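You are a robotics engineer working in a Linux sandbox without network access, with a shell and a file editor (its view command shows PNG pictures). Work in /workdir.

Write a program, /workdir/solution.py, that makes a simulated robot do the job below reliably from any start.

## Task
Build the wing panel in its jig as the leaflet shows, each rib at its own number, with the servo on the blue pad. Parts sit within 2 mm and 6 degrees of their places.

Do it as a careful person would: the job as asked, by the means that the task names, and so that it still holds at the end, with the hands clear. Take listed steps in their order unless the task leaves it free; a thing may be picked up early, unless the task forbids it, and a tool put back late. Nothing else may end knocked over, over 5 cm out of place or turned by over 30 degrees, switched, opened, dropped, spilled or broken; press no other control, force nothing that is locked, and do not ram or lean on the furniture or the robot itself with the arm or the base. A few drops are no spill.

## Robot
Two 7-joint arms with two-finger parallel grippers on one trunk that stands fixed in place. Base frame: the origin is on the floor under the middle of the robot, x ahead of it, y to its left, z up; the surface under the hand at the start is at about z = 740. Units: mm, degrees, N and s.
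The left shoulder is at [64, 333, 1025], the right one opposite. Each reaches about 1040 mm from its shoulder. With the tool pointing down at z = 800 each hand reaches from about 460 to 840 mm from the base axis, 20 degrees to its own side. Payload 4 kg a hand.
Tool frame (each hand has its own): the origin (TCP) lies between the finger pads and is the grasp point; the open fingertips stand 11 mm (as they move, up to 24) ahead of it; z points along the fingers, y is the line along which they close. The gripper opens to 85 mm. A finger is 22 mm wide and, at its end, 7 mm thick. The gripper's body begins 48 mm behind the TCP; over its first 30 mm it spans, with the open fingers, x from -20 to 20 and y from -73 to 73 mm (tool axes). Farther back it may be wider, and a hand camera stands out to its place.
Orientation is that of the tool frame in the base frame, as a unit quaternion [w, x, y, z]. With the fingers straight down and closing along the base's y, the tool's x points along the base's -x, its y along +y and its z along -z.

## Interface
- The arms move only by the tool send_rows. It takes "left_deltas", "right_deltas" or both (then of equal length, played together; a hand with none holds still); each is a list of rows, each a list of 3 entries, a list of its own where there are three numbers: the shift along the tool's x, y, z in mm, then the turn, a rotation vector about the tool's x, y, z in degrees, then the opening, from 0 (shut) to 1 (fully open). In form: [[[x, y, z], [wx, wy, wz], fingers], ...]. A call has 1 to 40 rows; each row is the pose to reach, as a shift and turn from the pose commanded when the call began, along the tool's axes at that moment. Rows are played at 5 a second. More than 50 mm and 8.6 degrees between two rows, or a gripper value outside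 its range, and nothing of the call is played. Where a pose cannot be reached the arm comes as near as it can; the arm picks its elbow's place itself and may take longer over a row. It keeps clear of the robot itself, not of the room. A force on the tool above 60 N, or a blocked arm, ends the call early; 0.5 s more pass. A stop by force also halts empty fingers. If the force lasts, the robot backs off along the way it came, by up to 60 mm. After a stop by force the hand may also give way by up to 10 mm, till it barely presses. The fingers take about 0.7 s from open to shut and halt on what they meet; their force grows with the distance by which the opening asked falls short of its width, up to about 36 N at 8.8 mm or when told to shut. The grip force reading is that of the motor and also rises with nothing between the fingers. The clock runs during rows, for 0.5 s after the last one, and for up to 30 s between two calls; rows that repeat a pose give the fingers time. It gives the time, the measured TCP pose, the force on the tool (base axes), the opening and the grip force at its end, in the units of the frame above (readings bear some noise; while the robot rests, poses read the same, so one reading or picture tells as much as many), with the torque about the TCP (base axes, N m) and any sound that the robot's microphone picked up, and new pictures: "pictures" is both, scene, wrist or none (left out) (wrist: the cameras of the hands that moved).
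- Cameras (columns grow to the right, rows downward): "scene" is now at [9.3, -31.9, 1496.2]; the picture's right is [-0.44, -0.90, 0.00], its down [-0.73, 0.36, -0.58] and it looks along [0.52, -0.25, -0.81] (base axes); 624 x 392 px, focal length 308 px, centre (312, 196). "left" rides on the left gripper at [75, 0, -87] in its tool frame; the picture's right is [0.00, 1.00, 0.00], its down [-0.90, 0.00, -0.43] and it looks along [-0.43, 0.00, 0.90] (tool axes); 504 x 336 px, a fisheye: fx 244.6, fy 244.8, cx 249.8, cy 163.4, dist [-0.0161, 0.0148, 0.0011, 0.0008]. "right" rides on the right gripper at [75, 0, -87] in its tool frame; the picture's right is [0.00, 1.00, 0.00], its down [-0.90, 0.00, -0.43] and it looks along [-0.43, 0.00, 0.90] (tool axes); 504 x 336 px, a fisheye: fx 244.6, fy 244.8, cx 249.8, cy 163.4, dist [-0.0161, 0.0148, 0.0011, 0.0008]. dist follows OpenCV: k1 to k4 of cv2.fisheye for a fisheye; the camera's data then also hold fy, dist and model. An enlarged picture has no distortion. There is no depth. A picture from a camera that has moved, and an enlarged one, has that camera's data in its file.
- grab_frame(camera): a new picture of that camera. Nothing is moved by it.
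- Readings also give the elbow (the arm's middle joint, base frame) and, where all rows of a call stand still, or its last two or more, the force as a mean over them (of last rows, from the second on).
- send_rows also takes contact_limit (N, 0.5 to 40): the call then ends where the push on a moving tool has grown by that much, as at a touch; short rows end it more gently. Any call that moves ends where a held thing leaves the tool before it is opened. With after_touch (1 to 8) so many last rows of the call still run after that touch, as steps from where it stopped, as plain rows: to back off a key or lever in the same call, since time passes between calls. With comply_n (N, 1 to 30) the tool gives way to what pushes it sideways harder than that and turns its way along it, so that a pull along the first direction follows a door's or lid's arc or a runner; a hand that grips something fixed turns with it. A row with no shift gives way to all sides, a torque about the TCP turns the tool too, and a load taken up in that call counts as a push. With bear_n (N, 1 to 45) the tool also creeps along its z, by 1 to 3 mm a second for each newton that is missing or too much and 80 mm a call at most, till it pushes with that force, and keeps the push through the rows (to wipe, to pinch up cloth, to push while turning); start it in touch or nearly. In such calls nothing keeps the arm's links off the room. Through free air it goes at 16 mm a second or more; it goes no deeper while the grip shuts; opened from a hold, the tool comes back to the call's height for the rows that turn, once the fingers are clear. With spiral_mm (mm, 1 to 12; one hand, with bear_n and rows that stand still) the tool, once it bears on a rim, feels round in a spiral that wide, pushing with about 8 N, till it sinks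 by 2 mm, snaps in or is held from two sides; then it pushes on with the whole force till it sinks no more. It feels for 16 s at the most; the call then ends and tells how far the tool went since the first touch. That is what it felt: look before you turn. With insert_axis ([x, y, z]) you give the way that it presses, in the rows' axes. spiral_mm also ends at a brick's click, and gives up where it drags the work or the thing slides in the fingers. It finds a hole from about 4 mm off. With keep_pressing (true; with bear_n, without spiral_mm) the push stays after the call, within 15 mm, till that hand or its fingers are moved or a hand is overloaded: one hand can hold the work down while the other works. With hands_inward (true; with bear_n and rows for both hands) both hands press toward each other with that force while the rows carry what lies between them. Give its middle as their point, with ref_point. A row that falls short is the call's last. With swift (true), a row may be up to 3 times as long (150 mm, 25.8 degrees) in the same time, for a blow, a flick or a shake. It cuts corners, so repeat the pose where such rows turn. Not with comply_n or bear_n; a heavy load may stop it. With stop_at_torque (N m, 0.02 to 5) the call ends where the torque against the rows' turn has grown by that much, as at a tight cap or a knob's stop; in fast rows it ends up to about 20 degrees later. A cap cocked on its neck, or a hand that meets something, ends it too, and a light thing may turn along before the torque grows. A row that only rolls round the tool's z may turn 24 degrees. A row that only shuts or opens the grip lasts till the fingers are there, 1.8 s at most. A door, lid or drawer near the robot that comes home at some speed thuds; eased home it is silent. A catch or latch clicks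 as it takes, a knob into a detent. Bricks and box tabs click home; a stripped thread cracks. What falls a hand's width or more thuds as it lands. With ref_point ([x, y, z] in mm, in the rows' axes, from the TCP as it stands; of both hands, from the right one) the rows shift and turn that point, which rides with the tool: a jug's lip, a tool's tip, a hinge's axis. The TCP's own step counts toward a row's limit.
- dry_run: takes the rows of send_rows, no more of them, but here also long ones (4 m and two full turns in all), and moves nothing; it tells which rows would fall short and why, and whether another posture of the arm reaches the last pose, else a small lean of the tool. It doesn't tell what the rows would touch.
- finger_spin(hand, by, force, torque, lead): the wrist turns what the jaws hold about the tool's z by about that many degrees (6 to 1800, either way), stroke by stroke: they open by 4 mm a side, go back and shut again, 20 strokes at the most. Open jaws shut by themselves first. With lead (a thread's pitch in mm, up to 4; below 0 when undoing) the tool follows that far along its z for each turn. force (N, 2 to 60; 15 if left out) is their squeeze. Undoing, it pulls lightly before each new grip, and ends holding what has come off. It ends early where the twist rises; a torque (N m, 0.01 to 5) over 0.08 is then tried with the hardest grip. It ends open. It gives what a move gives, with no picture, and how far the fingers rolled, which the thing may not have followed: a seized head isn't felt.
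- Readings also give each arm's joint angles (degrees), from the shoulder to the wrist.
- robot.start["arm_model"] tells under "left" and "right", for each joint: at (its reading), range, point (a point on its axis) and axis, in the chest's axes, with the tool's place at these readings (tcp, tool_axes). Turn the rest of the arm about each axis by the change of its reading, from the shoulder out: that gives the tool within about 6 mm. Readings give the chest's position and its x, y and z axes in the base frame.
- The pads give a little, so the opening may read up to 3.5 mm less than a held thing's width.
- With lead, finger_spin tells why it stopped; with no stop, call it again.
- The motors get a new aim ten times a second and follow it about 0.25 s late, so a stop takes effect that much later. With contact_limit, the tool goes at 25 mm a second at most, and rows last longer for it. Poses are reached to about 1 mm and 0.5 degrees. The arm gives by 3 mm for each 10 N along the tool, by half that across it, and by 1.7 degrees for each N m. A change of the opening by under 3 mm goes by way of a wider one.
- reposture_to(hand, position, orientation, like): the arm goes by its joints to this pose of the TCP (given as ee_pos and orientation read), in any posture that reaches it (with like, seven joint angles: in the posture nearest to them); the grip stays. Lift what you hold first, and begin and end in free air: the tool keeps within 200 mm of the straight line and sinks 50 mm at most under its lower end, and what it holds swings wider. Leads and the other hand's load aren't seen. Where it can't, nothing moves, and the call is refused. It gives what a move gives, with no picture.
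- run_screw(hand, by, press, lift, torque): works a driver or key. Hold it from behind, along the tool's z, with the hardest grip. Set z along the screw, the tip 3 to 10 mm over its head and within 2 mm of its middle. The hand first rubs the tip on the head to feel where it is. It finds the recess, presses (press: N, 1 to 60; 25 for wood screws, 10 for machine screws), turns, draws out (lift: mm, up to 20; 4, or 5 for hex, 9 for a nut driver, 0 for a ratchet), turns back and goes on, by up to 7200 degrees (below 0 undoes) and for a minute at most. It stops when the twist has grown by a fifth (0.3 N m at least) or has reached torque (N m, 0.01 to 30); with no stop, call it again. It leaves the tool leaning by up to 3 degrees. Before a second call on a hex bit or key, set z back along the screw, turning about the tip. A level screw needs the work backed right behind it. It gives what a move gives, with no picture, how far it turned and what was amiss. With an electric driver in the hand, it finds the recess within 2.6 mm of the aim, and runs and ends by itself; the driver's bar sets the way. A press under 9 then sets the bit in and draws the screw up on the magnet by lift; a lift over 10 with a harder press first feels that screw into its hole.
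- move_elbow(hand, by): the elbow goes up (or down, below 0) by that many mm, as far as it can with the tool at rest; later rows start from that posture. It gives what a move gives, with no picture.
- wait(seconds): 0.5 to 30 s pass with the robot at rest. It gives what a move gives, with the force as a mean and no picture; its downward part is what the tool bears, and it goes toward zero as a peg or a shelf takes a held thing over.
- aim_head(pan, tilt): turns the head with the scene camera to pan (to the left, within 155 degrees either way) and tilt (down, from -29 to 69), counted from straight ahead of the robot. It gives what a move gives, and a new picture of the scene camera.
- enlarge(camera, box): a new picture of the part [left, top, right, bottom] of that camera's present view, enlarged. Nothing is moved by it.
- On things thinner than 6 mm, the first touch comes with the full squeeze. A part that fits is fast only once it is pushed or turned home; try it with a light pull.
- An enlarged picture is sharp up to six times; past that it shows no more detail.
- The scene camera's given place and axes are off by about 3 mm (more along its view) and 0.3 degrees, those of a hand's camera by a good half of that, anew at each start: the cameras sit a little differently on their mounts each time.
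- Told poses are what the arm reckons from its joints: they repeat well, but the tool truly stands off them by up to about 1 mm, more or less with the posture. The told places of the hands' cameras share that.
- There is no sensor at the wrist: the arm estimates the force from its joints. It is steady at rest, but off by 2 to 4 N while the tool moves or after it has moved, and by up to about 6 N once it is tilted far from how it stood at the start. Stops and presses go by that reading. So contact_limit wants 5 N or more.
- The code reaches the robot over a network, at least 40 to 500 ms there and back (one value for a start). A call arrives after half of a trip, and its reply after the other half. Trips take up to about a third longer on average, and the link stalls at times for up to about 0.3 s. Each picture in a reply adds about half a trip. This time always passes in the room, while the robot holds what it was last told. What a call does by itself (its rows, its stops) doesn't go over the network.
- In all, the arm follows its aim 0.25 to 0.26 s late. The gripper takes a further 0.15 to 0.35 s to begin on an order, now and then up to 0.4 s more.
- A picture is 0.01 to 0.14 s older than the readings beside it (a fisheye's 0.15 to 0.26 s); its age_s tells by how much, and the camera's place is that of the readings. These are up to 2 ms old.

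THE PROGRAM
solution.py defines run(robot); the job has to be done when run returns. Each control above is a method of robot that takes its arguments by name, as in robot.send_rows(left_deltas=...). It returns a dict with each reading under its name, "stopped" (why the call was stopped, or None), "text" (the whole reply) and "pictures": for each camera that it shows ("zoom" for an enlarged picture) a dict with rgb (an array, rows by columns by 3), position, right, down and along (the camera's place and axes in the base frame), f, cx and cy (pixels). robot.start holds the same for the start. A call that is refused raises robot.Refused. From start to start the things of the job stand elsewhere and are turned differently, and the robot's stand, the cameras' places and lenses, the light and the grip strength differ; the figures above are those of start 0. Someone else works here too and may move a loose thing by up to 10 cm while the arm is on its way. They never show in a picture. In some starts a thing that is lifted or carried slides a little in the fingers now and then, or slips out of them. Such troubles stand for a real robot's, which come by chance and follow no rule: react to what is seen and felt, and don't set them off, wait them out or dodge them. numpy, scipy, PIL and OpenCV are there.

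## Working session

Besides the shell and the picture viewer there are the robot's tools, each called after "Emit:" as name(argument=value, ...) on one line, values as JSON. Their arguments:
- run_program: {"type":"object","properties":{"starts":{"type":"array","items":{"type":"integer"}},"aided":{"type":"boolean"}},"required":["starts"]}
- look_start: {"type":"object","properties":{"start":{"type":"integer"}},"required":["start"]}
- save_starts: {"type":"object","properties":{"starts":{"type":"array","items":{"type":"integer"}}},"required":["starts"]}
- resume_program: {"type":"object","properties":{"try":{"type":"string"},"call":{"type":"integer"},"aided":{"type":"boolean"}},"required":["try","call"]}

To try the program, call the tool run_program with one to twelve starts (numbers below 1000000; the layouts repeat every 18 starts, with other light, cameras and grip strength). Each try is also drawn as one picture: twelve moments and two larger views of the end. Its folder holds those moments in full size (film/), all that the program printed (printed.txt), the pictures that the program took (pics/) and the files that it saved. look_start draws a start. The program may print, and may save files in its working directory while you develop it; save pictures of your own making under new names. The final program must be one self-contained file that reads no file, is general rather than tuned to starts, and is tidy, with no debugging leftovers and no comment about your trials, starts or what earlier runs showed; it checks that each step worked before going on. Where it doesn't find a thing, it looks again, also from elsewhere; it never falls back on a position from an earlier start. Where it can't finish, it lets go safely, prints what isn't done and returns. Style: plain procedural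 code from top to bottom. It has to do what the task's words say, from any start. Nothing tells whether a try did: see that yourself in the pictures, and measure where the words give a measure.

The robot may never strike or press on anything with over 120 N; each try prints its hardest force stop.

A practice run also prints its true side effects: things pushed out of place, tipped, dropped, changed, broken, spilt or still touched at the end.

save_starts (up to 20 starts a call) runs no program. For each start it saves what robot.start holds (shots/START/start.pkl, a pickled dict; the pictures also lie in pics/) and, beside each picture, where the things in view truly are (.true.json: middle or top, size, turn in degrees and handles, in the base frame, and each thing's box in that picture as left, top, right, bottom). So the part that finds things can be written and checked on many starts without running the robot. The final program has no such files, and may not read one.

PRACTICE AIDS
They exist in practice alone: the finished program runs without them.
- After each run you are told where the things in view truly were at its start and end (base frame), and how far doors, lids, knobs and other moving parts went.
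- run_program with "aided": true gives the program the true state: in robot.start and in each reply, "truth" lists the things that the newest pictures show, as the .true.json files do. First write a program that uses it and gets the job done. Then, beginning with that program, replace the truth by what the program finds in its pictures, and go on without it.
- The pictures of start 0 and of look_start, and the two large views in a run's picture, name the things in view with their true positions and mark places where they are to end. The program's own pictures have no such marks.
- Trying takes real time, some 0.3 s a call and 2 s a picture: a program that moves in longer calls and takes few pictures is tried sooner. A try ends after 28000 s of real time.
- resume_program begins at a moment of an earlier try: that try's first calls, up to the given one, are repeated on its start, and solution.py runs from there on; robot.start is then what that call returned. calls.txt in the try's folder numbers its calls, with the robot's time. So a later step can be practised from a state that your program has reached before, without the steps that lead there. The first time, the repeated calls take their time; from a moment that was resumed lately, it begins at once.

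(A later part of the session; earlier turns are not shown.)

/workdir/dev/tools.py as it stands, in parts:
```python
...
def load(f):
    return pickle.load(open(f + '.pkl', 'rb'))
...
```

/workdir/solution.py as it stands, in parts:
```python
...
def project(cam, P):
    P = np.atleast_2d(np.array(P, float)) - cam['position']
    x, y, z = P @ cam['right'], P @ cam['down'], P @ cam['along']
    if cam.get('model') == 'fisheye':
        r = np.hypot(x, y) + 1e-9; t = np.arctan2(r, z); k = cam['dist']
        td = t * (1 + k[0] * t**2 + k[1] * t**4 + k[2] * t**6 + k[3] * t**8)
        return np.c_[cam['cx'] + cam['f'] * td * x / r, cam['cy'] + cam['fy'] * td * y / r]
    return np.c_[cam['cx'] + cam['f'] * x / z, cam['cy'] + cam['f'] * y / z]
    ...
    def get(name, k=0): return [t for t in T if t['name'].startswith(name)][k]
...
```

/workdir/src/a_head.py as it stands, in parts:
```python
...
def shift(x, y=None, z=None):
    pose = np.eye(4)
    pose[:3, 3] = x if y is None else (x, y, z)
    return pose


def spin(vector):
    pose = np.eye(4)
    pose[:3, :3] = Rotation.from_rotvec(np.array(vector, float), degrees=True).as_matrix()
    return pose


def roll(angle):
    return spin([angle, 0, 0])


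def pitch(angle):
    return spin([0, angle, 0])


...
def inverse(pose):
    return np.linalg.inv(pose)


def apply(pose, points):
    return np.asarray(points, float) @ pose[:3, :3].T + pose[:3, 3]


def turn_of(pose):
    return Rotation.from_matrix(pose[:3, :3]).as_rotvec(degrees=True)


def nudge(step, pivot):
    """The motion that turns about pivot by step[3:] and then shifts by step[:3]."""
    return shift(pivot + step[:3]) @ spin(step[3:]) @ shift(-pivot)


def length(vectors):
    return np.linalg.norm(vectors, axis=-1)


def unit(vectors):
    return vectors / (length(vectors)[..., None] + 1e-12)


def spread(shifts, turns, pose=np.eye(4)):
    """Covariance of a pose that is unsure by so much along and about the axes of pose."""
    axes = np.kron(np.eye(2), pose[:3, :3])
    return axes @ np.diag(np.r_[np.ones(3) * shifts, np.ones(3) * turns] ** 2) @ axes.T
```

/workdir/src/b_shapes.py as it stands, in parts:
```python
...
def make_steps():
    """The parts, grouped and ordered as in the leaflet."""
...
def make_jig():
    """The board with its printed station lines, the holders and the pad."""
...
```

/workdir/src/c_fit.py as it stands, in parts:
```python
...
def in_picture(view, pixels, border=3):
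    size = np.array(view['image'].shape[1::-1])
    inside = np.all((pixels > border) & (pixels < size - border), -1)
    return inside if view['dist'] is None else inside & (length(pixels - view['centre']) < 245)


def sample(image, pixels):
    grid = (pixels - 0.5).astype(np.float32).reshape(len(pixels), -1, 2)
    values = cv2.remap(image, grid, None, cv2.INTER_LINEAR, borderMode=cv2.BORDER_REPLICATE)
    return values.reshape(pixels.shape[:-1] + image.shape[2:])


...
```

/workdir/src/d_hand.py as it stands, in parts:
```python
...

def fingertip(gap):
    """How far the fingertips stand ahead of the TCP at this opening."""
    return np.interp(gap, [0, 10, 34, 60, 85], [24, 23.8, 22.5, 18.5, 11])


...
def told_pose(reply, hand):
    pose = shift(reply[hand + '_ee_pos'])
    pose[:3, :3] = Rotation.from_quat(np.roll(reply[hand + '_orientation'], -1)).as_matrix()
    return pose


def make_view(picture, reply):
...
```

```bash
cd /workdir; cat runs/007_start0/solution.py | tail -45; head -c 3500 runs/007_start10/printed.txt
```

```text
    return move(h, np.array(C, float) - R @ CAM, R, pictures='wrist', **kw)['pictures'][h]
def pose(yaw, pitch=0, roll=0):
    return rz(yaw) @ ry(pitch) @ rx(roll) @ DOWN
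def key(t): return (t['name'], tuple(t['size']))
def near(r, t, p):
    c = [u for u in r.get('truth', []) if key(u) == key(t)]
    return min(c, key=lambda u: np.linalg.norm(np.array(u['centre']) - p)) if c else None
def run(robot):
    init(robot)
    T = robot.start['truth']
    T = T if isinstance(T, list) else T['things']
    rib = [t for t in T if t['name'] == 'wing rib' and t['size'][1] == 122][0]
    J = np.array([rib['centre'][0] + 82, rib['centre'][1] - 325, 767.0])
    move('left', [400, 480, 1080])
    move('right', [480, -400, 1020], pose(90))
    move('right', [480, -350, 1000], pose(180))
    for t in T:
        c = np.array(t['centre']); isrib = t['name'] == 'wing rib'
        if t['foot_top_z'][0] not in (757, 761): print('skip', t); continue
        tip = np.array([c[0] - t['size'][1] / 2 + 68, c[1], 767]) if isrib else np.array([c[0], c[1], 761.0])
        for th in range(0, 40, 5):
            R = pose(180, th); P = tip - R[:, 2] * 24
            if np.linalg.norm(P - R[:, 2] * 309.5 - [64, -333, 1025]) < 715: break
        w = t['size'][0] if isrib else t['size'][1]
        g = (w + 12) / 85
        r = move('right', P + [0, 0, 60], R, g, pictures='wrist')
        u = near(r, t, c)
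        if u is None or np.linalg.norm(np.array(u['centre']) - c) > 1.5: print('MOVED', t, u); continue
        move('right', P, step=15)
        r = move('right', P, g=0, hold=3)
        print(t['name'], t['size'], 'tilt', th, 'grip', r['right_finger_gap'], r['right_grasp_force'], r['right_force'], r['time_s'])
        off = R.T @ (c - P)
        def rep(r, tag):
            Rn = quat_R(r['right_orientation']); Pn = np.array(r['right_ee_pos']); u = near(r, t, Pn + Rn @ off)
            if u is None: print('   ', tag, 'unseen', r['right_finger_gap']); return False
            d = Rn.T @ (np.array(u['centre']) - Pn) - off
            print('   ', tag, np.round(d, 1), u['yaw'], u['tilt'], u['foot_top_z'], r['right_finger_gap'], r['right_grasp_force'], r['time_s'], 'SLIP' if np.linalg.norm(d) > 2.5 else '')
            return np.linalg.norm(d) < 2.5
        move('right', P + [0, 0, 45], step=15)
        Q = J + [26, 0, 75]
        r = move('right', Q, R if isrib else rz(-90) @ R, pictures='wrist'); ok = rep(r, 'jig')
        r = move('right', P + [0, 0, 45], R, pictures='wrist'); ok = rep(r, 'back')
        move('right', P + [0, 0, 0.5 if ok else 8], step=15, contact_limit=10)
        move('right', S['right']['p'], g=g, hold=3)
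        move('right', P + [0, 0, 60])
   TXT left joints allow a turn about the tool's z of: [30.0, -360.0]
   TXT right joints allow a turn about the tool's z of: [100.0, -310.0]
   TXT right joints allow a turn about the tool's z of: [190.0, -230.0]
   TXT right joints allow a turn about the tool's z of: [240.0, -200.0]
   TXT right joints allow a turn about the tool's z of: [240.0, -200.0]
   TXT right joints allow a turn about the tool's z of: [240.0, -200.0]
leading edge strip [344.0, 8.0, 9.0] tilt 0 grip 7.9 31.2 [-0.9, 0.0, 0.2] 17.9
   TXT right joints allow a turn about the tool's z of: [240.0, -200.0]
   TXT right joints allow a turn about the tool's z of: [130.0, -320.0]
    jig [ 0.7  0.4 -0.1] 90.0 0 [818.0, 827.0] 7.9 30.6 23.1 
   TXT right joints allow a turn about the tool's z of: [240.0, -200.0]
    back [ 0.2 -0.2 -0.8] -180.0 0 [806.0, 816.0] 7.9 30.5 26.9 
   TXT right joints allow a turn about the tool's z of: [240.0, -200.0]
   TXT right joints allow a turn about the tool's z of: [240.0, -200.0]
   TXT right joints allow a turn about the tool's z of: [240.0, -200.0]
   TXT right joints allow a turn about the tool's z of: [240.0, -190.0]
   TXT right joints allow a turn about the tool's z of: [240.0, -200.0]
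   TXT right joints allow a turn about the tool's z of: [240.0, -200.0]
dark comb spar [344.0, 5.0, 13.0] tilt 0 grip 5.0 28.9 [-0.6, 1.0, -1.2] 39.7
   TXT right joints allow a turn about the tool's z of: [240.0, -190.0]
   TXT right joints allow a turn about the tool's z of: [130.0, -320.0]
    jig [ 0.1  0.5 -0.3] 90.0 0 [817.0, 831.0] 5.0 29.2 44.9 
   TXT right joints allow a turn about the tool's z of: [240.0, -190.0]
    back [-0.  -0.4  1.4] 180.0 0 [804.0, 818.0] 5.0 29.0 48.7 
   TXT right joints allow a turn about the tool's z of: [240.0, -200.0]
   TXT right joints allow a turn about the tool's z of: [240.0, -200.0]
   TXT right joints allow a turn about the tool's z of: [240.0, -190.0]
   TXT right joints allow a turn about the tool's z of: [240.0, -190.0]
   TXT right joints allow a turn about the tool's z of: [240.0, -190.0]
   TXT right joints allow a turn about the tool's z of: [240.0, -190.0]
red comb spar [344.0, 3.0, 9.0] tilt 0 grip 3.3 26.4 [-1.7, 0.9, 0.2] 61.4
   TXT right joints allow a turn about the tool's z of: [240.0, -190.0]
   TXT right joints allow a turn about the tool's z of: [130.0, -320.0]
    jig [1.3 0.5 0.8] 90.0 0 [816.0, 826.0] 3.3 27.4 66.6 
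   TXT right joints allow a turn about the tool's z of: [240.0, -190.0]
    back [0.8 0.  1.4] 180.0 0 [805.0, 814.0] 3.3 26.9 70.2 
   TXT right joints allow a turn about the tool's z of: [240.0, -190.0]
   TXT right joints allow a turn about the tool's z of: [240.0, -190.0]
   TXT right joints allow a turn about the tool's z of: [240.0, -190.0]
   TXT right joints allow a turn about the tool's z of: [240.0, -180.0]
   TXT right joints allow a turn about the tool's z of: [240.0, -180.0]
   TXT right joints allow a turn about the tool's z of: [240.0, -180.0]
trailing edge strip [344.0, 18.0, 5.0] tilt 0 grip 0.0 25.0 [-1.2, 0.0, 5.8] 82.9
   TXT right joints allow a turn about the tool's z of: [240.0, -180.0]
   TXT right joints allow a turn about the tool's z of: [130.0, -320.0]
    jig [327.5   5.3  59.2] -180.0 0 [761.0, 766.0] 0.0 25.2 88.1 SLIP
   TXT right joints allow a turn about the tool's z of: [240.0, -180.0]
    back [ 0.2 -0.5 45.2] -180.0 0 [761.0, 766.0] 0.0 25.3 91.9 SLIP
   TXT right joints allow a turn about the tool's z of: [240.0, -180.0]
   TXT rig
```

```bash
cd /workdir; for s in 0 2 10 13 15; do echo == $s; grep -v "joints allow" runs/007_start$s/printed.txt | grep -B1 -E "SLIP|unseen|left the tool|MOVED" | cut -c1-150 | head -24; done; python3 - <<'E'
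import pickle
st=pickle.load(open('/workdir/shots/3/start.pkl','rb')); print(st['text'][:1500]); print({k:(v if k!='rgb' else v.shape) for k,v in st['pictures']['left'].items()})
E
```

```text
== 0
    back [ 0.8 -0.3 -0. ] -180.0 0 [805.0, 815.0] 3.3 31.3 71.8 
STOP stopped in row 3 (right hand): the held thing left the tool; the commanded pose is now the measured one
   TXT stopped in row 3 (right hand): the held thing left the tool; the commanded pose is now the measured one
trailing edge strip [344.0, 18.0, 5.0] tilt 0 grip 0.0 28.6 [-1.3, 0.6, 1.8] 84.0
    jig [328.1   6.3  57.2] -180.0 0 [761.0, 766.0] 0.0 29.1 89.2 SLIP
    back [-0.6 -0.3 45.7] -180.0 0 [761.0, 766.0] 0.0 29.1 93.0 SLIP
--
spruce stringer [344.0, 4.0, 4.0] tilt 0 grip 3.9 32.3 [-0.5, 0.0, 1.5] 126.8
STOP stopped in row 1 (right hand): the held thing left the tool; the commanded pose is now the measured one
   TXT stopped in row 1 (right hand): the held thing left the tool; the commanded pose is now the measured one
    jig [-1.4  1.8 45.1] 180.0 0 [761.0, 765.0] 0.0 29.2 129.6 SLIP
    back [ 0.4 -1.3 45.7] 180.0 0 [761.0, 765.0] 0.0 29.3 131.1 SLIP
--
wing rib [3.0, 164.0, 21.0] tilt 0 grip 3.3 31.6 [-1.5, 2.0, 1.4] 188.1
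STOP stopped in row 11 (right hand): the held thing left the tool; the commanded pose is now the measured one
   TXT stopped in row 11 (right hand): the held thing left the tool; the commanded pose is now the measured one
    jig [  21.6 -138.9   41.9] -90.0 0 [767.0, 788.0] 0.0 28.8 193.2 SLIP
    back [-40.4 247.4  34.6] -90.0 0 [767.0, 788.0] 0.0 28.9 196.7 SLIP
== 2
wing rib [3.0, 170.0, 21.0] tilt 0 grip 3.2 36.1 [1.1, -0.7, 1.0] 140.9
    jig [  9.5 -42.4  41.7] -90.0 0 [767.0, 788.0] 0.0 32.3 145.1 SLIP
STOP stopped in row 1 (right hand): the held thing left the tool; the commanded pose is now the measured one
   TXT stopped in row 1 (right hand): the held thing left the tool; the commanded pose is now the measured one
    back [  9.5 -39.9  41.9] -90.0 0 [767.0, 788.0] 0.0 33.5 146.1 SLIP
wing rib [3.0, 164.0, 21.0] tilt 0 grip 3.2 36.3 [0.3, 0.9, 0.4] 168.2
    jig [-1.9  0.3 -2.2] -90.0 0 [809.0, 830.0] 3.2 36.2 172.8 SLIP
STOP stopped in row 11 (right hand): the held thing left the tool; the commanded pose is now the measured one
   TXT stopped in row 11 (right hand): the held thing left the tool; the commanded pose is now the measured one
    back [-28.3 173.   35. ] -90.0 0 [767.0, 788.0] 0.0 32.5 175.8 SLIP
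== 10
trailing edge strip [344.0, 18.0, 5.0] tilt 0 grip 0.0 25.0 [-1.2, 0.0, 5.8] 82.9
    jig [327.5   5.3  59.2] -180.0 0 [761.0, 766.0] 0.0 25.2 88.1 SLIP
    back [ 0.2 -0.5 45.2] -180.0 0 [761.0, 766.0] 0.0 25.3 91.9 SLIP
== 13
trailing edge strip [344.0, 18.0, 5.0] tilt 0 grip 6.0 21.4 [-2.6, 5.0, 9.3] 85.0
STOP stopped in row 3 (right hand): the held thing left the tool; the commanded pose is now the measured one
   TXT stopped in row 3 (right hand): the held thing left the tool; the commanded pose is now the measured one
    jig [329.4   3.8  54.6] -180.0 0 [761.0, 766.0] 0.0 18.6 90.2 SLIP
    back [ 2.5  1.  42.7] -180.0 0 [761.0, 766.0] 0.0 18.3 94.0 SLIP
carbon spar [344.0, 5.0, 5.0] tilt 0 grip 4.8 20.9 [0.6, -3.9, -1.2] 106.2
    jig [ 0.6 -0.  -2.5] 90.0 1 [819.0, 826.0] 4.8 20.5 111.5 SLIP
    back [ 1.3 -0.4 -3.4] 180.0 0 [805.0, 812.0] 4.8 20.1 115.4 SLIP
--
    jig [ 1.2 -0.2 -1.9] 90.0 1 [819.0, 824.0] 3.9 19.2 133.3 
    back [ 1.3  0.3 -2.4] 180.0 0 [806.0, 810.0] 3.9 19.3 137.2 SLIP
--
wing rib [3.0, 164.0, 21.0] tilt 0 grip 3.3 19.6 [0.5, -0.9, -1.2] 173.4
STOP stopped in row 7 (right hand): the held thing left the tool; the commanded pose is now the measured one
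   TXT stopped in row 7 (right hand): the held thing left the tool; the commanded pose is now the measured one
    jig [  24.  -161.1   63.9] 153.0 90 [749.0, 752.0] 0.0 18.6 177.5 SLIP
    back [-5.7 61.2 61.9] 153.0 90 [749.0, 752.0] 0.0 18.5 180.0 SLIP
--
wing rib [3.0, 134.0, 21.0] tilt 0 grip 3.3 18.7 [-0.3, -1.2, -0.9] 277.0
STOP stopped in row 1 (right hand): the held thing left the tool; the commanded pose is now the measured one
   TXT stopped in row 1 (right hand): the held thing left the tool; the commanded pose is now the measured one
    jig [-2.3 -1.9 44.5] -90.0 0 [757.0, 778.0] 0.0 18.9 279.9 SLIP
    back [ 1.   2.3 45.6] -90.0 0 [757.0, 778.0] 0.0 18.8 281.4 SLIP
== 15
trailing edge strip [344.0, 18.0, 5.0] tilt 0 grip 0.0 36.3 [0.5, 0.8, 5.1] 68.7
    jig [328.4   5.9  57.1] 180.0 0 [761.0, 766.0] 0.0 36.2 73.2 SLIP
    back [ 0.7  0.4 44.8] 180.0 0 [761.0, 766.0] 0.0 35.8 76.4 SLIP
time_s: 0.0
left_ee_pos: [538.5, -75.6, 1009.6]
left_orientation: [0.0, -0.001, 1.0, 0.0]
left_force: [0.0, 0.0, 0.0]
left_ft_torque: [0.0, 0.0, 0.0]
left_finger_gap: 85.2
left_grasp_force: 0.0
left_joint angles: [35.3, 49.0, -15.7, 39.2, 11.8, 92.8, 134.8]
left_elbow: [321.1, 152.0, 1302.0]
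right_ee_pos: [533.5, -552.3, 991.8]
right_orientation: [0.001, -0.001, 1.0, -0.001]
right_force: [0.0, 0.0, 0.0]
right_ft_torque: [0.0, 0.0, 0.0]
right_finger_gap: 85.2
right_grasp_force: 0.1
right_joint angles: [-2.0, 35.0, 42.0, 75.0, -23.2, 78.3, -136.5]
right_elbow: [305.1, -345.9, 1367.0]
chest position: [-0.0, 0.2, 1024.8]
chest axes: [[1.0, 0.0004, 0.0], [-0.0004, 1.0, 0.0], [0.0, 0.0, 1.0]]
head pan, tilt: [-30.6, 52.3]
{'position': array([ 463.6,  -75.6, 1097.7]), 'right': array([-8.e-04,  1.e+00,  3.e-04]), 'down': array([9.021e-01, 6.000e-04, 4.316e-01]), 'along': array([ 4.316e-01,  7.000e-04, -9.021e-01]), 'f': 244.6, 'cx': 249.8, 'cy': 163.4, 'fy': 244.8, 'dist': array([-0.0161,  0.0148,  0.0011,  0.0008]), 'model': 'fisheye', 'age_s': 0.182, 'rgb': (336, 504, 3)}
```

```bash
cd /workdir; grep -h -i -E "reach|short|blocked" runs/*/printed.txt runs/*/log.txt | cut -c1-330 | sort | uniq | head -8; head -12 runs/010_start3/calls.txt | cut -c1-200; sed -n 1,22p runs/010_start3/log.txt | cut -c1-190
```

```text
right [ 349.3 -260.   829.6] res [ 22.02 -12.8    1.2 ] [-0.13  0.3   0.09] F [-1.0, -0.2, -0.7] gap 85.2 None 34.5 ['right hand out of reach, approached as far as the arm can: row 5 (row 5: joint 4 at its end (1 is at the shoulder); short by 26.0 mm and 0.0 degrees)']
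1 4.5 s send_rows
2 8.1 s send_rows
3 11.4 s send_rows
4 14.7 s send_rows
5 17.8 s send_rows
6 19.9 s send_rows
7 21.8 s send_rows
8 23.5 s send_rows
9 26.8 s send_rows
10 31.1 s send_rows
11 33.1 s send_rows
12 34.6 s send_rows
left [ 400  480 1080] res [ 0.1  0.8 -0.6] [ 0.   -0.11 -0.  ] F [1.0, 0.8, -1.0] gap 85.2 None 4.5 []
left [ 420  480 1080] res [ 0.7 -0.1 -0.7] [-0.01  0.    0.  ] F [1.5, -1.3, -0.2] gap 85.2 None 8.1 []
right [ 480 -400 1020] res [ 0.  -0.2  0.3] [-0.   -0.16  0.  ] F [0.3, -0.9, 0.1] gap 85.2 None 11.4 []
right [ 480 -350 1000] res [ 0.  -0.4 -0.1] [-0.   -0.11  0.  ] F [-0.2, 0.4, 0.3] gap 85.2 None 14.7 []
===== dark 0
right [ 521. -643.  847.] res [-0.4 -0.1  0.1] [-0.11 -0.11  0.11] F [-0.7, 0.9, 0.2] gap 16.8 None 17.8 []
right [ 521. -643.  787.] res [-0.3 -0.1 -0.1] [-0.11 -0.11  0.11] F [-1.1, -0.1, 0.0] gap 16.8 None 19.9 []
right [ 521. -643.  787.] res [-0.2 -0.1  0. ] [-0.11 -0.11  0.11] F [-1.5, -0.3, -0.4] gap 4.8 None 21.8 []
right [ 521. -643.  842.] res [-0.4 -0.1  0.1] [-0.11 -0.11  0.11] F [-0.1, 0.5, -1.9] gap 4.8 None 23.5 []
right [ 520. -399.  853.] res [0.  0.4 0.7] [ 0.16  0.16 -0.16] F [-0.3, -0.5, 0.0] gap 4.8 None 26.8 []
left [ 370.  -128.4  863.6] res [-0.1   0.24 -0.12] [-0.05 -0.03 -0.07] F [1.0, -2.2, -0.1] gap 85.2 None 31.1 []
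right [ 520. -399.  815.] res [0.2 0.3 0.3] [ 0.16  0.16 -0.32] F [-0.5, -0.5, -0.6] gap 4.8 None 33.1 []
right [ 519.8 -399.3  814.7] res [ 0.1 -0.3  0.8] [ 0.16  0.16 -0.32] F [-0.3, 0.0, -1.6] gap 4.8 None 34.6 []
right [ 519.8 -399.3  799.7] res [0.1 0.  7.3] [0. 0. 0.] F [-1.3, 0.7, 0.3] gap 4.8 stopped in row 5 (right hand): the force on the tool changed by as much as was asked; the commanded pose 
right [ 519.9 -399.3  807. ] res [ 0.  -0.1  0.4] [ 0.08 -0.24  0.  ] F [-1.2, 0.5, -0.4] gap 4.8 None 38.5 []
DEPTH dark [-0.1 -0.4  4.4]
right [ 519.9 -399.3  807. ] res [ 0.  -0.3  0.1] [ 0.49 -0.16  0.32] F [0.4, -1.6, -0.9] gap 10.1 None 40.8 []
right [ 520. -399.  858.] res [-0.9 -0.3  0.1] [ 0.49 -0.16  0.32] F [-1.2, 0.8, -1.1] gap 10.1 None 42.9 []
TRUTH [('dark comb spar', [0.0, 0.0, 20.0], -90.0, 5, [777.0, 797.0])]
left [490.  241.6 983.6] res [-0.5   0.74 -0.92] [-0.12 -0.11 -0.04] F [1.3, -2.4, 0.5] gap 85.2 None 46.5 []
===== red 0
right [ 521. -672.  846.] res [ 0.6 -0.1 -2. ] [ 0.57 -0.    0.34] F [-0.3, -0.3, -0.9] gap 14.9 None 50.2 []
```

```bash
cd /workdir; cat > src/e_motion.py <<'E'

# ---------------------------------------------------------------- moving
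# The cell is a dict with the robot, its last reply, the jig, the parts and each hand's state.

class Setback(Exception):
    """A step went wrong, and the part has to be looked for again."""


def wrap(angle):
    return (angle + 180) % 360 - 180


def bearing(vector):
    return np.degrees(np.arctan2(vector[..., 1], vector[..., 0]))


def pointing(heading, tilt=0.0):
    """The tool with its camera towards heading, tilted that way from straight down."""
    return yaw(heading) @ pitch(-tilt) @ roll(180)


def swing_and_heading(pose):
    swing = unit(np.cross(-UP, pose[:3, 2])) * np.degrees(np.arccos(np.clip(-pose[2, 2], -1, 1)))
    return swing, bearing((spin(-swing) @ pose)[:3, 0])


def wrist(cell, hand, pose):
    """Where the wrist is for a pose of the tool, seen from the shoulder."""
    return pose[:3, 3] - WRIST * pose[:3, 2] - cell[hand]['shoulder']


def twist(cell, hand, pose):
    """About how far the last joint is turned at a pose of the tool."""
    return wrap(swing_and_heading(pose)[1] - bearing(wrist(cell, hand, pose)))


def reachable(cell, hand, pose, spare=0.0):
    offset = wrist(cell, hand, pose)
    return (270 + spare < length(offset) < 715 - spare and offset[0] > 110 + spare
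            and abs(twist(cell, hand, pose)) < 150)


def tool_pose(cell, hand):
    return told_pose(cell['reply'], hand)


def finger_gap(cell, hand):
    return cell['reply'][hand + '_finger_gap']


def waypoints(cell, hand, target, step):
    """Poses from the present one to the target, turning the way that the last joint allows."""
    start = tool_pose(cell, hand)
    (swing, heading), (last_swing, last_heading) = swing_and_heading(start), swing_and_heading(target)
    joint = cell['reply'][hand + '_joint angles'][6] * (1 if hand == 'right' else -1)
    turn = wrap(last_heading - heading)
    if abs(turn) > 20:
        wanted = twist(cell, hand, target) - joint + wrap(bearing(wrist(cell, hand, target))
                                                          - bearing(wrist(cell, hand, start)))
        turn = wanted + wrap(turn - wanted)
    way = target[:3, 3] - start[:3, 3]
    count = int(max(length(way) / step, np.hypot(turn, length(last_swing - swing)) / 7)) + 1
    return [shift(start[:3, 3] + t * way) @ spin(swing + t * (last_swing - swing)) @ pointing(heading + t * turn)
            for t in np.arange(1, count + 1) / count]


def rows_for(cell, hand, path):
    """Rows that take the tool from where it reads through the poses of the path."""
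    aim, now = cell[hand]['aim'], tool_pose(cell, hand)
    rows = []
    for pose in path:
        turn = pose[:3, :3] @ now[:3, :3].T
        rows.append([(aim.T @ (pose[:3, 3] - now[:3, 3])).tolist(),
                     Rotation.from_matrix(aim.T @ turn @ aim).as_rotvec(degrees=True).tolist(),
                     cell[hand]['opening'] / 85])
    return rows


def play(cell, hand, path, **options):
    """Play a path, and keep track of the orientation that the arm was last told."""
    rows = rows_for(cell, hand, path)
    cell['reply'] = cell['robot'].send_rows(**{hand + '_deltas': rows}, **options)
    aim = cell[hand]['aim'] @ spin(rows[-1][1])[:3, :3]
    now = tool_pose(cell, hand)[:3, :3]
    astray = Rotation.from_matrix(aim.T @ now).magnitude() > np.radians(1.5)
    cell[hand]['aim'] = now if cell['reply']['stopped'] or astray else aim
    return cell['reply']['stopped']


def follow(cell, hand, path, **options):
    """Play a path of any length; gives the reason if it was stopped."""
    for first in range(0, len(path), 22):
        stopped = play(cell, hand, path[first:first + 22], **options)
        if stopped:
            return stopped
    return None


def move(cell, hand, target, opening=None, step=40.0, **options):
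    if opening is not None:
        cell[hand]['opening'] = float(np.clip(opening, 0, 85))
    return follow(cell, hand, waypoints(cell, hand, target, step) + [target] * 2, **options)


def set_fingers(cell, hand, opening):
    cell[hand]['opening'] = float(np.clip(opening, 0, 85))
    play(cell, hand, [tool_pose(cell, hand)] * 4)


def touch_down(cell, hand, depth, limit=6.0):
    """Go straight down by depth at most. Gives the tool's pose at the touch, or None."""
    path = waypoints(cell, hand, shift(0, 0, -depth) @ tool_pose(cell, hand), 1.5)
    return tool_pose(cell, hand) if follow(cell, hand, path, contact_limit=limit) else None
E
cat > src/f_look.py <<'E'

# ---------------------------------------------------------------- looking

def hand_view(cell, hand, picture):
    """A view from a hand's picture, with the camera where it truly sits on the hand."""
    view = make_view(picture, cell['reply'])
    tool = tool_pose(cell, hand)
    view['pose'] = tool @ cell[hand]['mount'] @ inverse(tool) @ view['pose']
    return view


def snap(cell, hand):
    return hand_view(cell, hand, cell['robot'].grab_frame(camera=hand)['pictures'][hand])


def zoom(cell, hand, view, points):
    """An enlarged view of the points, from the hand that has just given view."""
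    pixels = project(view, points)
    size = np.array(view['image'].shape[1::-1])
    half = np.clip(np.ptp(pixels, axis=0).max() / 2 + 8, 42, size[1] / 2)
    middle = np.clip((pixels.min(0) + pixels.max(0)) / 2, half, size - half)
    box = np.r_[middle - half, middle + half].astype(int).tolist()
    return hand_view(cell, hand, cell['robot'].enlarge(camera=hand, box=box)['pictures']['zoom'])


def camera_at(place, heading, tilt):
    """The pose of the tool that puts its camera at the place."""
    return shift(place) @ pointing(heading, tilt) @ shift(-CAMERA)


def placed(cell, but=()):
    """The jig and the parts whose pose is known."""
    return [cell['jig']] + [part for part in cell['parts'] if part['pose'] is not None
                            and not any(part is other for other in but)]


def fit_jig(cell, view, doubt):
    jig = cell['jig']
    return fit(jig, jig['pose'], doubt, [view], placed(cell)[1:], pivot=view['pose'][:3, 3])


def anchor(cell, view):
    """Refine where the camera was from how the jig shows in its picture."""
    found = fit_jig(cell, view, spread(1.2, 0.2))
    if found['share'] > 0.5 and found['count'] > 25:
        view['pose'] = cell['jig']['pose'] @ inverse(found['pose']) @ view['pose']
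    return view


# ---------------------------------------------------------------- finding the jig

def jig_guesses(cell, view):
    """Poses of the jig at which its orange holders and blue pad line up with a view."""
    cells = np.stack(np.meshgrid(np.arange(150, 1050, 3.0), np.arange(-900, 900, 3.0)), -1)
    pixels = project(view, np.insert(cells, 2, BENCH - TABLE + 13, -1))
    red, green, blue = np.moveaxis(sample(view['image'], pixels) + 8, -1, 0)
    shown = in_picture(view, pixels)
    orange = cv2.blur(np.clip(2 * np.log(red / green) - 0.6, 0, 1) * shown * (green > blue), (3, 3))
    bluish = cv2.blur(np.clip(2 * np.log(blue / red) - 0.2, 0, 1) * shown * (blue > green), (5, 5))
    marks = [(orange, solid) for solid in cell['jig']['solids'][1:-1:4]] + [(bluish, cell['jig']['solids'][-1])]
    guesses = []
    for angle in range(-180, 180, 2):
        score = 0
        for colour, solid in marks:
            x, y, _ = np.round(apply(yaw(angle) @ solid['pose'], (solid['low'] + solid['high']) / 2) / 3).astype(int)
            score = score + np.roll(np.minimum(colour, 0.5), (-y, -x), (0, 1))
        best = np.unravel_index(np.argmax(score), score.shape)
        guesses.append((score[best], shift(*cells[best], BENCH - TABLE) @ yaw(angle)))
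    return [pose for _, pose in sorted(guesses, key=lambda guess: -guess[0])[:3]]


def find_jig(cell):
    """Look over the bench from one place after another until the jig shows."""
    jig = cell['jig']
    for x, y in ((520, -320), (520, -560), (520, -80), (680, -320), (520, 120)):
        move(cell, 'right', camera_at([x, y, BENCH + 430], 0, 20), opening=85)
        view = snap(cell, 'right')
        fits = [fit(jig, guess, spread(5, (0.3, 0.3, 1.5)), [view], []) for guess in jig_guesses(cell, view)]
        best = max(fits, key=lambda found: found['share'] * found['count'])
        if best['share'] > 0.5 and best['count'] > 120:
            jig['pose'] = best['pose']
            return True
    return False


def calibrate(cell):
    """Measure the jig, and how the right camera sits on its hand, from three sides and a touch."""
    jig, arm = cell['jig'], cell['right']
    sights = []
    for heading, x, y in ((-90, 40, -40), (90, 40, 40), (0, 70, 0)):
        move(cell, 'right', jig['pose'] @ camera_at([x, y, 250], heading, 12))
        view = snap(cell, 'right')
        found = fit_jig(cell, view, spread(4, 0.5))
        if found['share'] > 0.5:
            sights.append((tool_pose(cell, 'right'), found['pose']))
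    touched = touch_board(cell)

    def misfits(steps):
        pose, mount = nudge(steps[:6], jig['pose'][:3, 3]) @ jig['pose'], nudge(steps[6:], CAMERA)
        errors = [steps[6:9] / 2.5, steps[9:] / 0.25, pose[2, :2] / 0.001]
        for tool, seen in sights:
            error = inverse(pose) @ tool @ mount @ inverse(tool) @ seen
            errors += [error[:3, 3] / 0.4, turn_of(error) / 0.1]
        if touched is not None:
            errors.append([apply(inverse(pose), touched)[2] / 0.1])
        return np.concatenate(errors)

    steps = least_squares(misfits, np.zeros(12), x_scale=1.0, diff_step=None).x
    jig['pose'] = nudge(steps[:6], jig['pose'][:3, 3]) @ jig['pose']
    arm['mount'] = nudge(steps[6:], CAMERA)
    return len(sights) > 1


def touch_board(cell):
    """The point at which the shut fingertips feel the board."""
    spot = cell['jig']['pose'] @ shift(-20, -19, 12 + fingertip(0)) @ pointing(0)
    move(cell, 'right', shift(0, 0, 40) @ spot, opening=0)
    move(cell, 'right', spot, step=15)
    touched = touch_down(cell, 'right', 22)
    move(cell, 'right', shift(0, 0, 60) @ spot)
    return None if touched is None else apply(touched, [0, 0, fingertip(0)])
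E
python3 - <<'E'
import re
s=open('/workdir/src/d_hand.py').read()
s=s.replace('''def fingertip(gap):''','''BENCH = 740.0
WRIST = 309.5
CAMERA = np.array([75.0, 0.0, -87.0])


def fingertip(gap):''',1)
open('/workdir/src/d_hand.py','w').write(s)
E
cat > dev/build.py <<'E'
import sys, glob
parts=[open(f).read() for f in sorted(glob.glob('/workdir/src/[a-z]_*.py'))]
text=parts[0].rstrip('\n')+'\n'
for p in parts[1:]: text+='\n\n'+p.strip('\n')+'\n'
for f in sys.argv[1:]: text+='\n\n'+open('/workdir/dev/'+f+'.py').read()
open('/workdir/solution.py','w').write(text)
print(len(text.split('\n')),'lines')
E
cat > dev/tail.py <<'E'
# ---- development logging
import pickle as _pk, time as _time
np.set_printoptions(precision=2, suppress=True, linewidth=200)
_S = dict(n=0, cell=None, f=None)
def log(*a):
    if _S['f'] is None: _S['f'] = open('log.txt', 'w')
    t = _S['cell']['reply']['time_s'] if _S['cell'] else 0
    _S['f'].write('%6.1f ' % t + ' '.join(str(x) for x in a) + '\n'); _S['f'].flush()
def _rel(cell, pose):
    j = cell['jig']['pose']
    p = pose if j is None else inverse(j) @ pose
    return p
def _diff(A, B):
    D = inverse(B) @ A; return np.r_[A[:3, 3] - B[:3, 3], B[:3, :3] @ turn_of(D)]
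_play = play
def play(cell, hand, path, **options):
    _S['cell'] = cell
    s = _play(cell, hand, path, **options); r = cell['reply']
    p = _rel(cell, path[-1]); sw, hd = swing_and_heading(p)
    extra = [l[:160] for l in r['text'].split('\n') if 'sound' in l or 'short by' in l or 'heard' in l]
    log('   .', hand[0], len(path), np.round(p[:3, 3], 1), 'h%.0f s%.0f' % (hd, length(sw)), 'res', np.round(_diff(tool_pose(cell, hand), path[-1]), 1), 'F', r[hand + '_force'], 'gap', r[hand + '_finger_gap'], (s or '')[11:70], *extra)
    return s
_hand_view = hand_view
def hand_view(cell, hand, picture):
    _S['cell'] = cell
    v = _hand_view(cell, hand, picture); _S['n'] += 1; v['id'] = _S['n']
    state = {k: x for k, x in cell['reply'].items() if k not in ('pictures', 'text', 'arm_model')}
    _pk.dump(dict(picture, state=state, hand=hand, fixed=v['pose'], jig=cell['jig']['pose'], poses={p['name']: p['pose'] for p in cell['parts']}), open('v%03d.pkl' % _S['n'], 'wb'))
    log('   view', _S['n'], hand, 'zoom' if v['dist'] is None else '')
    return v
E
cat > dev/t1.py <<'E'
def make_cell(robot):
    steps = make_steps()
    cell = dict(robot=robot, reply=robot.start, jig=make_jig(), steps=steps, parts=sum(steps, []))
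    for hand in ('left', 'right'):
        shoulder = np.array(robot.start['arm_model'][hand]['point'][1]) + robot.start['chest position']
        cell[hand] = dict(aim=told_pose(robot.start, hand)[:3, :3], opening=85.0, shoulder=shoulder, mount=np.eye(4))
    return cell
def run(robot):
    cell = make_cell(robot)
    move(cell, 'left', shift(420, 480, 1080) @ tool_pose(cell, 'left') @ shift(0,0,0) @ inverse(shift(apply(inverse(tool_pose(cell,'left')), [0,0,0])*0)) if False else shift(np.array([420, 480, 1080]) - tool_pose(cell, 'left')[:3, 3]) @ tool_pose(cell, 'left'))
    move(cell, 'left', shift(420, 480, 1080) @ pointing(-90, 50))
    print(find_jig(cell), cell['jig']['pose'][:3, 3], turn_of(cell['jig']['pose']))
    print(calibrate(cell), cell['jig']['pose'][:3, 3], turn_of(cell['jig']['pose']), 'mount', apply(cell['right']['mount'], CAMERA) - CAMERA, turn_of(cell['right']['mount']))
    J = cell['jig']['pose']
    def look(x, y, z, heading, tilt):
        for t in range(tilt, 60, 5):
            P = J @ camera_at([x, y, z], heading, t)
            if reachable(cell, 'right', P): break
        else: log('unreachable', x, y, z); return None
        move(cell, 'right', P, opening=85); return snap(cell, 'right')
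    for a in [(60, 300, 200, 90, 20), (-60, 300, 200, 0, 15), (90, 280, 200, 0, 20), (-110, 80, 200, 0, 15), (-110, -150, 200, 0, 15), (20, -300, 220, 90, 10), (20, -350, 220, -90, 20), (-60, -480, 200, -90, 25), (90, -480, 200, -90, 25), (20, -560, 220, 0, 15)]:
        v = look(*a)
    log('TRUTH', robot.start.get('truth'))
E
python3 dev/build.py tail t1
```

```text
720 lines
```

Emit:
run_program(starts=[4,8,1,7,12,15], aided=true)

```text
start 4: the program ran to its end; ended at 70 s after 33 calls; force stops 0; side effects: none; picture: runs/011_start4/film.png
truly, at the start (base frame, mm): leading edge strip middle [490.0, -512.0, 765.0], turned -180.0 degrees; dark comb spar middle [490.0, -543.0, 767.0], turned -180.0 degrees; red comb spar middle [490.0, -572.0, 765.0], turned -180.0 degrees; trailing edge strip middle [490.0, -608.0, 763.0], turned -180.0 degrees; carbon spar middle [549.0, -733.0, 750.0], turned -16.0 degrees; spruce stringer middle [490.0, -673.0, 763.0], turned -180.0 degrees; spruce stringer middle [544.0, -748.0, 748.0], turned -20.0 degrees; wing rib middle [572.0, 25.0, 767.0], turned -90.0 degrees; wing rib middle [572.0, 105.0, 767.0], turned -90.0 degrees; wing rib middle [572.0, -15.0, 767.0], turned -90.0 degrees; wing rib middle [572.0, 65.0, 767.0], turned -90.0 degrees; wing rib middle [388.0, 85.0, 767.0], turned -90.0 degrees; wing rib middle [388.0, 5.0, 767.0], turned -90.0 degrees; wing rib middle [388.0, 125.0, 767.0], turned -90.0 degrees; wing rib middle [388.0, -35.0, 767.0], turned -90.0 degrees; wing rib middle [388.0, 45.0, 767.0], turned -90.0 degrees
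truly, at the end (base frame, mm): leading edge strip middle [490.0, -512.0, 765.0], turned -180.0 degrees; dark comb spar middle [490.0, -543.0, 767.0], turned -180.0 degrees; red comb spar middle [490.0, -572.0, 765.0], turned -180.0 degrees; trailing edge strip middle [490.0, -608.0, 763.0], turned -180.0 degrees; carbon spar middle [549.0, -733.0, 750.0], turned -16.0 degrees; spruce stringer middle [490.0, -673.0, 763.0], turned -180.0 degrees; spruce stringer middle [544.0, -748.0, 748.0], turned -20.0 degrees; wing rib middle [572.0, 25.0, 767.0], turned -90.0 degrees; wing rib middle [572.0, 105.0, 767.0], turned -90.0 degrees; wing rib middle [572.0, -15.0, 767.0], turned -90.0 degrees; wing rib middle [572.0, 65.0, 767.0], turned -90.0 degrees; wing rib middle [388.0, 85.0, 767.0], turned -90.0 degrees; wing rib middle [388.0, 5.0, 767.0], turned -90.0 degrees; wing rib middle [388.0, 125.0, 767.0], turned -90.0 degrees; wing rib middle [388.0, -35.0, 767.0], turned -90.0 degrees; wing rib middle [388.0, 45.0, 767.0], turned -90.0 degrees
True [ 469.45 -279.37  767.  ] [-0.16  0.03 -0.05]
True [ 469.82 -279.77  766.89] [-0.05 -0.02  0.01] mount [1.71 0.64 0.49] [ 0.06 -0.16  0.  ]

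start 8: the program ran to its end; ended at 78 s after 34 calls; force stops 0; side effects: none; picture: runs/011_start8/film.png
truly, at the start (base frame, mm): leading edge strip middle [640.0, -562.0, 765.0], turned -180.0 degrees; dark comb spar middle [640.0, -593.0, 767.0], turned 180.0 degrees; red comb spar middle [640.0, -622.0, 765.0], turned 180.0 degrees; trailing edge strip middle [640.0, -658.0, 763.0], turned -180.0 degrees; carbon spar middle [734.0, -755.0, 751.0], turned 159.0 degrees; spruce stringer middle [684.0, -774.0, 750.0], turned 167.0 degrees; spruce stringer middle [663.0, -778.0, 750.0], turned -13.0 degrees; wing rib middle [722.0, -25.0, 767.0], turned -90.0 degrees; wing rib middle [722.0, 55.0, 767.0], turned -90.0 degrees; wing rib middle [722.0, -65.0, 767.0], turned -90.0 degrees; wing rib middle [722.0, 15.0, 767.0], turned -90.0 degrees; wing rib middle [538.0, 35.0, 767.0], turned -90.0 degrees; wing rib middle [538.0, -45.0, 767.0], turned -90.0 degrees; wing rib middle [538.0, 75.0, 767.0], turned -90.0 degrees; wing rib middle [538.0, -85.0, 767.0], turned -90.0 degrees; wing rib middle [538.0, -5.0, 767.0], turned -90.0 degrees
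truly, at the end (base frame, mm): leading edge strip middle [640.0, -562.0, 765.0], turned -180.0 degrees; dark comb spar middle [640.0, -593.0, 767.0], turned -180.0 degrees; red comb spar middle [640.0, -622.0, 765.0], turned -180.0 degrees; trailing edge strip middle [640.0, -658.0, 763.0], turned -180.0 degrees; carbon spar middle [734.0, -755.0, 751.0], turned 159.0 degrees; spruce stringer middle [684.0, -774.0, 750.0], turned 167.0 degrees; spruce stringer middle [663.0, -778.0, 750.0], turned -13.0 degrees; wing rib middle [722.0, -25.0, 767.0], turned -90.0 degrees; wing rib middle [722.0, 55.0, 767.0], turned -90.0 degrees; wing rib middle [722.0, -65.0, 767.0], turned -90.0 degrees; wing rib middle [722.0, 15.0, 767.0], turned -90.0 degrees; wing rib middle [538.0, 35.0, 767.0], turned -90.0 degrees; wing rib middle [538.0, -45.0, 767.0], turned -90.0 degrees; wing rib middle [538.0, 75.0, 767.0], turned -90.0 degrees; wing rib middle [538.0, -85.0, 767.0], turned -90.0 degrees; wing rib middle [538.0, -5.0, 767.0], turned -90.0 degrees
True [ 618.48 -329.57  768.19] [-0.09 -0.11 -0.02]
True [ 620.15 -330.07  766.91] [-0.03 -0.05 -0.07] mount [0.43 0.99 2.09] [ 0.05 -0.1   0.01]

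start 1: the program ran to its end; ended at 73 s after 37 calls; force stops 0; side effects: none; picture: runs/011_start1/film.png
truly, at the start (base frame, mm): leading edge strip middle [540.0, -562.0, 765.0], turned -180.0 degrees; dark comb spar middle [344.0, -496.0, 747.0], turned 89.0 degrees; red comb spar middle [540.0, -622.0, 765.0], turned -180.0 degrees; trailing edge strip middle [540.0, -658.0, 763.0], turned -180.0 degrees; carbon spar middle [503.0, -696.0, 751.0], turned 5.0 degrees; spruce stringer middle [650.0, -827.0, 742.0], turned 178.0 degrees; spruce stringer middle [540.0, -752.0, 763.0], turned -180.0 degrees; wing rib middle [622.0, -25.0, 767.0], turned -90.0 degrees; wing rib middle [622.0, 55.0, 767.0], turned -90.0 degrees; wing rib middle [622.0, -65.0, 767.0], turned -90.0 degrees; wing rib middle [622.0, 15.0, 767.0], turned -90.0 degrees; wing rib middle [438.0, 35.0, 767.0], turned -90.0 degrees; wing rib middle [438.0, -45.0, 767.0], turned -90.0 degrees; wing rib middle [438.0, 75.0, 767.0], turned -90.0 degrees; wing rib middle [438.0, -85.0, 767.0], turned -90.0 degrees; wing rib middle [438.0, -5.0, 767.0], turned -90.0 degrees
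truly, at the end (base frame, mm): leading edge strip middle [540.0, -562.0, 765.0], turned -180.0 degrees; dark comb spar middle [344.0, -496.0, 747.0], turned 89.0 degrees; red comb spar middle [540.0, -622.0, 765.0], turned -180.0 degrees; trailing edge strip middle [540.0, -658.0, 763.0], turned -180.0 degrees; carbon spar middle [503.0, -696.0, 751.0], turned 5.0 degrees; spruce stringer middle [650.0, -827.0, 742.0], turned 178.0 degrees; spruce stringer middle [540.0, -752.0, 763.0], turned -180.0 degrees; wing rib middle [622.0, -25.0, 767.0], turned -90.0 degrees; wing rib middle [622.0, 55.0, 767.0], turned -90.0 degrees; wing rib middle [622.0, -65.0, 767.0], turned -90.0 degrees; wing rib middle [622.0, 15.0, 767.0], turned -90.0 degrees; wing rib middle [438.0, 35.0, 767.0], turned -90.0 degrees; wing rib middle [438.0, -45.0, 767.0], turned -90.0 degrees; wing rib middle [438.0, 75.0, 767.0], turned -90.0 degrees; wing rib middle [438.0, -85.0, 767.0], turned -90.0 degrees; wing rib middle [438.0, -5.0, 767.0], turned -90.0 degrees
True [ 521.3  -330.01  772.36] [-0.12 -0.22  0.1 ]
True [ 519.97 -330.11  766.91] [-0.03 -0.04  0.16] mount [-1.77  0.01  4.98] [ 0.04 -0.18  0.02]

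start 7: the program ran to its end; ended at 81 s after 37 calls; force stops 0; side effects: none; picture: runs/011_start7/film.png
truly, at the start (base frame, mm): leading edge strip middle [590.0, -562.0, 765.0], turned -180.0 degrees; dark comb spar middle [590.0, -593.0, 767.0], turned 180.0 degrees; red comb spar middle [590.0, -622.0, 765.0], turned 180.0 degrees; trailing edge strip middle [630.0, -830.0, 742.0], turned -12.0 degrees; carbon spar middle [590.0, -694.0, 763.0], turned 180.0 degrees; spruce stringer middle [590.0, -723.0, 763.0], turned 180.0 degrees; spruce stringer middle [590.0, -752.0, 763.0], turned 180.0 degrees; wing rib middle [672.0, -25.0, 767.0], turned -90.0 degrees; wing rib middle [672.0, 55.0, 767.0], turned -90.0 degrees; wing rib middle [672.0, -65.0, 767.0], turned -90.0 degrees; wing rib middle [672.0, 15.0, 767.0], turned -90.0 degrees; wing rib middle [488.0, 35.0, 767.0], turned -90.0 degrees; wing rib middle [488.0, -45.0, 767.0], turned -90.0 degrees; wing rib middle [488.0, 75.0, 767.0], turned -90.0 degrees; wing rib middle [488.0, -85.0, 767.0], turned -90.0 degrees; wing rib middle [488.0, -5.0, 767.0], turned -90.0 degrees
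truly, at the end (base frame, mm): leading edge strip middle [590.0, -562.0, 765.0], turned -180.0 degrees; dark comb spar middle [590.0, -593.0, 767.0], turned -180.0 degrees; red comb spar middle [590.0, -622.0, 765.0], turned -180.0 degrees; trailing edge strip middle [630.0, -830.0, 742.0], turned -12.0 degrees; carbon spar middle [590.0, -694.0, 763.0], turned -180.0 degrees; spruce stringer middle [590.0, -723.0, 763.0], turned -180.0 degrees; spruce stringer middle [590.0, -752.0, 763.0], turned -180.0 degrees; wing rib middle [672.0, -25.0, 767.0], turned -90.0 degrees; wing rib middle [672.0, 55.0, 767.0], turned -90.0 degrees; wing rib middle [672.0, -65.0, 767.0], turned -90.0 degrees; wing rib middle [672.0, 15.0, 767.0], turned -90.0 degrees; wing rib middle [488.0, 35.0, 767.0], turned -90.0 degrees; wing rib middle [488.0, -45.0, 767.0], turned -90.0 degrees; wing rib middle [488.0, 75.0, 767.0], turned -90.0 degrees; wing rib middle [488.0, -85.0, 767.0], turned -90.0 degrees; wing rib middle [488.0, -5.0, 767.0], turned -90.0 degrees
True [ 570.51 -330.65  767.6 ] [-0.09 -0.29 -0.03]
True [ 569.93 -329.52  766.69] [-0.05 -0.02 -0.08] mount [-1.58 -0.98  0.82] [0.03 0.01 0.01]

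start 12: the program ran to its end; ended at 67 s after 33 calls; force stops 0; side effects: none; picture: runs/011_start12/film.png
truly, at the start (base frame, mm): leading edge strip middle [440.0, -562.0, 765.0], turned -180.0 degrees; dark comb spar middle [440.0, -593.0, 767.0], turned 180.0 degrees; red comb spar middle [441.0, -847.0, 744.0], turned 169.0 degrees; trailing edge strip middle [440.0, -658.0, 763.0], turned -180.0 degrees; carbon spar middle [440.0, -694.0, 763.0], turned 180.0 degrees; spruce stringer middle [440.0, -723.0, 763.0], turned 180.0 degrees; spruce stringer middle [440.0, -752.0, 763.0], turned 180.0 degrees; wing rib middle [522.0, -25.0, 767.0], turned -90.0 degrees; wing rib middle [522.0, 55.0, 767.0], turned -90.0 degrees; wing rib middle [522.0, -65.0, 767.0], turned -90.0 degrees; wing rib middle [522.0, 15.0, 767.0], turned -90.0 degrees; wing rib middle [338.0, 35.0, 767.0], turned -90.0 degrees; wing rib middle [338.0, -45.0, 767.0], turned -90.0 degrees; wing rib middle [338.0, 75.0, 767.0], turned -90.0 degrees; wing rib middle [338.0, -85.0, 767.0], turned -90.0 degrees; wing rib middle [338.0, -5.0, 767.0], turned -90.0 degrees
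truly, at the end (base frame, mm): leading edge strip middle [440.0, -562.0, 765.0], turned -180.0 degrees; dark comb spar middle [440.0, -593.0, 767.0], turned -180.0 degrees; red comb spar middle [441.0, -847.0, 744.0], turned 169.0 degrees; trailing edge strip middle [440.0, -658.0, 763.0], turned -180.0 degrees; carbon spar middle [440.0, -694.0, 763.0], turned -180.0 degrees; spruce stringer middle [440.0, -723.0, 763.0], turned -180.0 degrees; spruce stringer middle [440.0, -752.0, 763.0], turned -180.0 degrees; wing rib middle [522.0, -25.0, 767.0], turned -90.0 degrees; wing rib middle [522.0, 55.0, 767.0], turned -90.0 degrees; wing rib middle [522.0, -65.0, 767.0], turned -90.0 degrees; wing rib middle [522.0, 15.0, 767.0], turned -90.0 degrees; wing rib middle [338.0, 35.0, 767.0], turned -90.0 degrees; wing rib middle [338.0, -45.0, 767.0], turned -90.0 degrees; wing rib middle [338.0, 75.0, 767.0], turned -90.0 degrees; wing rib middle [338.0, -85.0, 767.0], turned -90.0 degrees; wing rib middle [338.0, -5.0, 767.0], turned -90.0 degrees
True [ 419.72 -328.18  766.04] [-0.    0.17 -0.  ]
True [ 419.92 -329.67  767.07] [-0.03  0.04 -0.05] mount [ 1.49  1.17 -1.4 ] [-0.05 -0.08  0.01]

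start 15: the program ran to its end; ended at 67 s after 35 calls; force stops 0; side effects: none; picture: runs/011_start15/film.png
truly, at the start (base frame, mm): leading edge strip middle [640.0, -562.0, 765.0], turned -180.0 degrees; dark comb spar middle [640.0, -593.0, 767.0], turned 180.0 degrees; red comb spar middle [640.0, -622.0, 765.0], turned 180.0 degrees; trailing edge strip middle [640.0, -658.0, 763.0], turned -180.0 degrees; carbon spar middle [640.0, -694.0, 763.0], turned 180.0 degrees; spruce stringer middle [647.0, -809.0, 742.0], turned -7.0 degrees; spruce stringer middle [640.0, -752.0, 763.0], turned 180.0 degrees; wing rib middle [722.0, -25.0, 767.0], turned -90.0 degrees; wing rib middle [722.0, 55.0, 767.0], turned -90.0 degrees; wing rib middle [722.0, -65.0, 767.0], turned -90.0 degrees; wing rib middle [722.0, 15.0, 767.0], turned -90.0 degrees; wing rib middle [538.0, 35.0, 767.0], turned -90.0 degrees; wing rib middle [538.0, -45.0, 767.0], turned -90.0 degrees; wing rib middle [538.0, 75.0, 767.0], turned -90.0 degrees; wing rib middle [538.0, -85.0, 767.0], turned -90.0 degrees; wing rib middle [538.0, -5.0, 767.0], turned -90.0 degrees
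truly, at the end (base frame, mm): leading edge strip middle [640.0, -562.0, 765.0], turned -180.0 degrees; dark comb spar middle [640.0, -593.0, 767.0], turned -180.0 degrees; red comb spar middle [640.0, -622.0, 765.0], turned -180.0 degrees; trailing edge strip middle [640.0, -658.0, 763.0], turned -180.0 degrees; carbon spar middle [640.0, -694.0, 763.0], turned -180.0 degrees; spruce stringer middle [647.0, -809.0, 742.0], turned -7.0 degrees; spruce stringer middle [640.0, -752.0, 763.0], turned -180.0 degrees; wing rib middle [722.0, -25.0, 767.0], turned -90.0 degrees; wing rib middle [722.0, 55.0, 767.0], turned -90.0 degrees; wing rib middle [722.0, -65.0, 767.0], turned -90.0 degrees; wing rib middle [722.0, 15.0, 767.0], turned -90.0 degrees; wing rib middle [538.0, 35.0, 767.0], turned -90.0 degrees; wing rib middle [538.0, -45.0, 767.0], turned -90.0 degrees; wing rib middle [538.0, 75.0, 767.0], turned -90.0 degrees; wing rib middle [538.0, -85.0, 767.0], turned -90.0 degrees; wing rib middle [538.0, -5.0, 767.0], turned -90.0 degrees
True [ 618.89 -330.69  763.91] [-0.05 -0.09 -0.21]
True [ 620.09 -329.53  766.61] [ 0.01 -0.02 -0.19] mount [ 1.79 -0.26 -1.3 ] [ 0.06 -0.11 -0.  ]
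```

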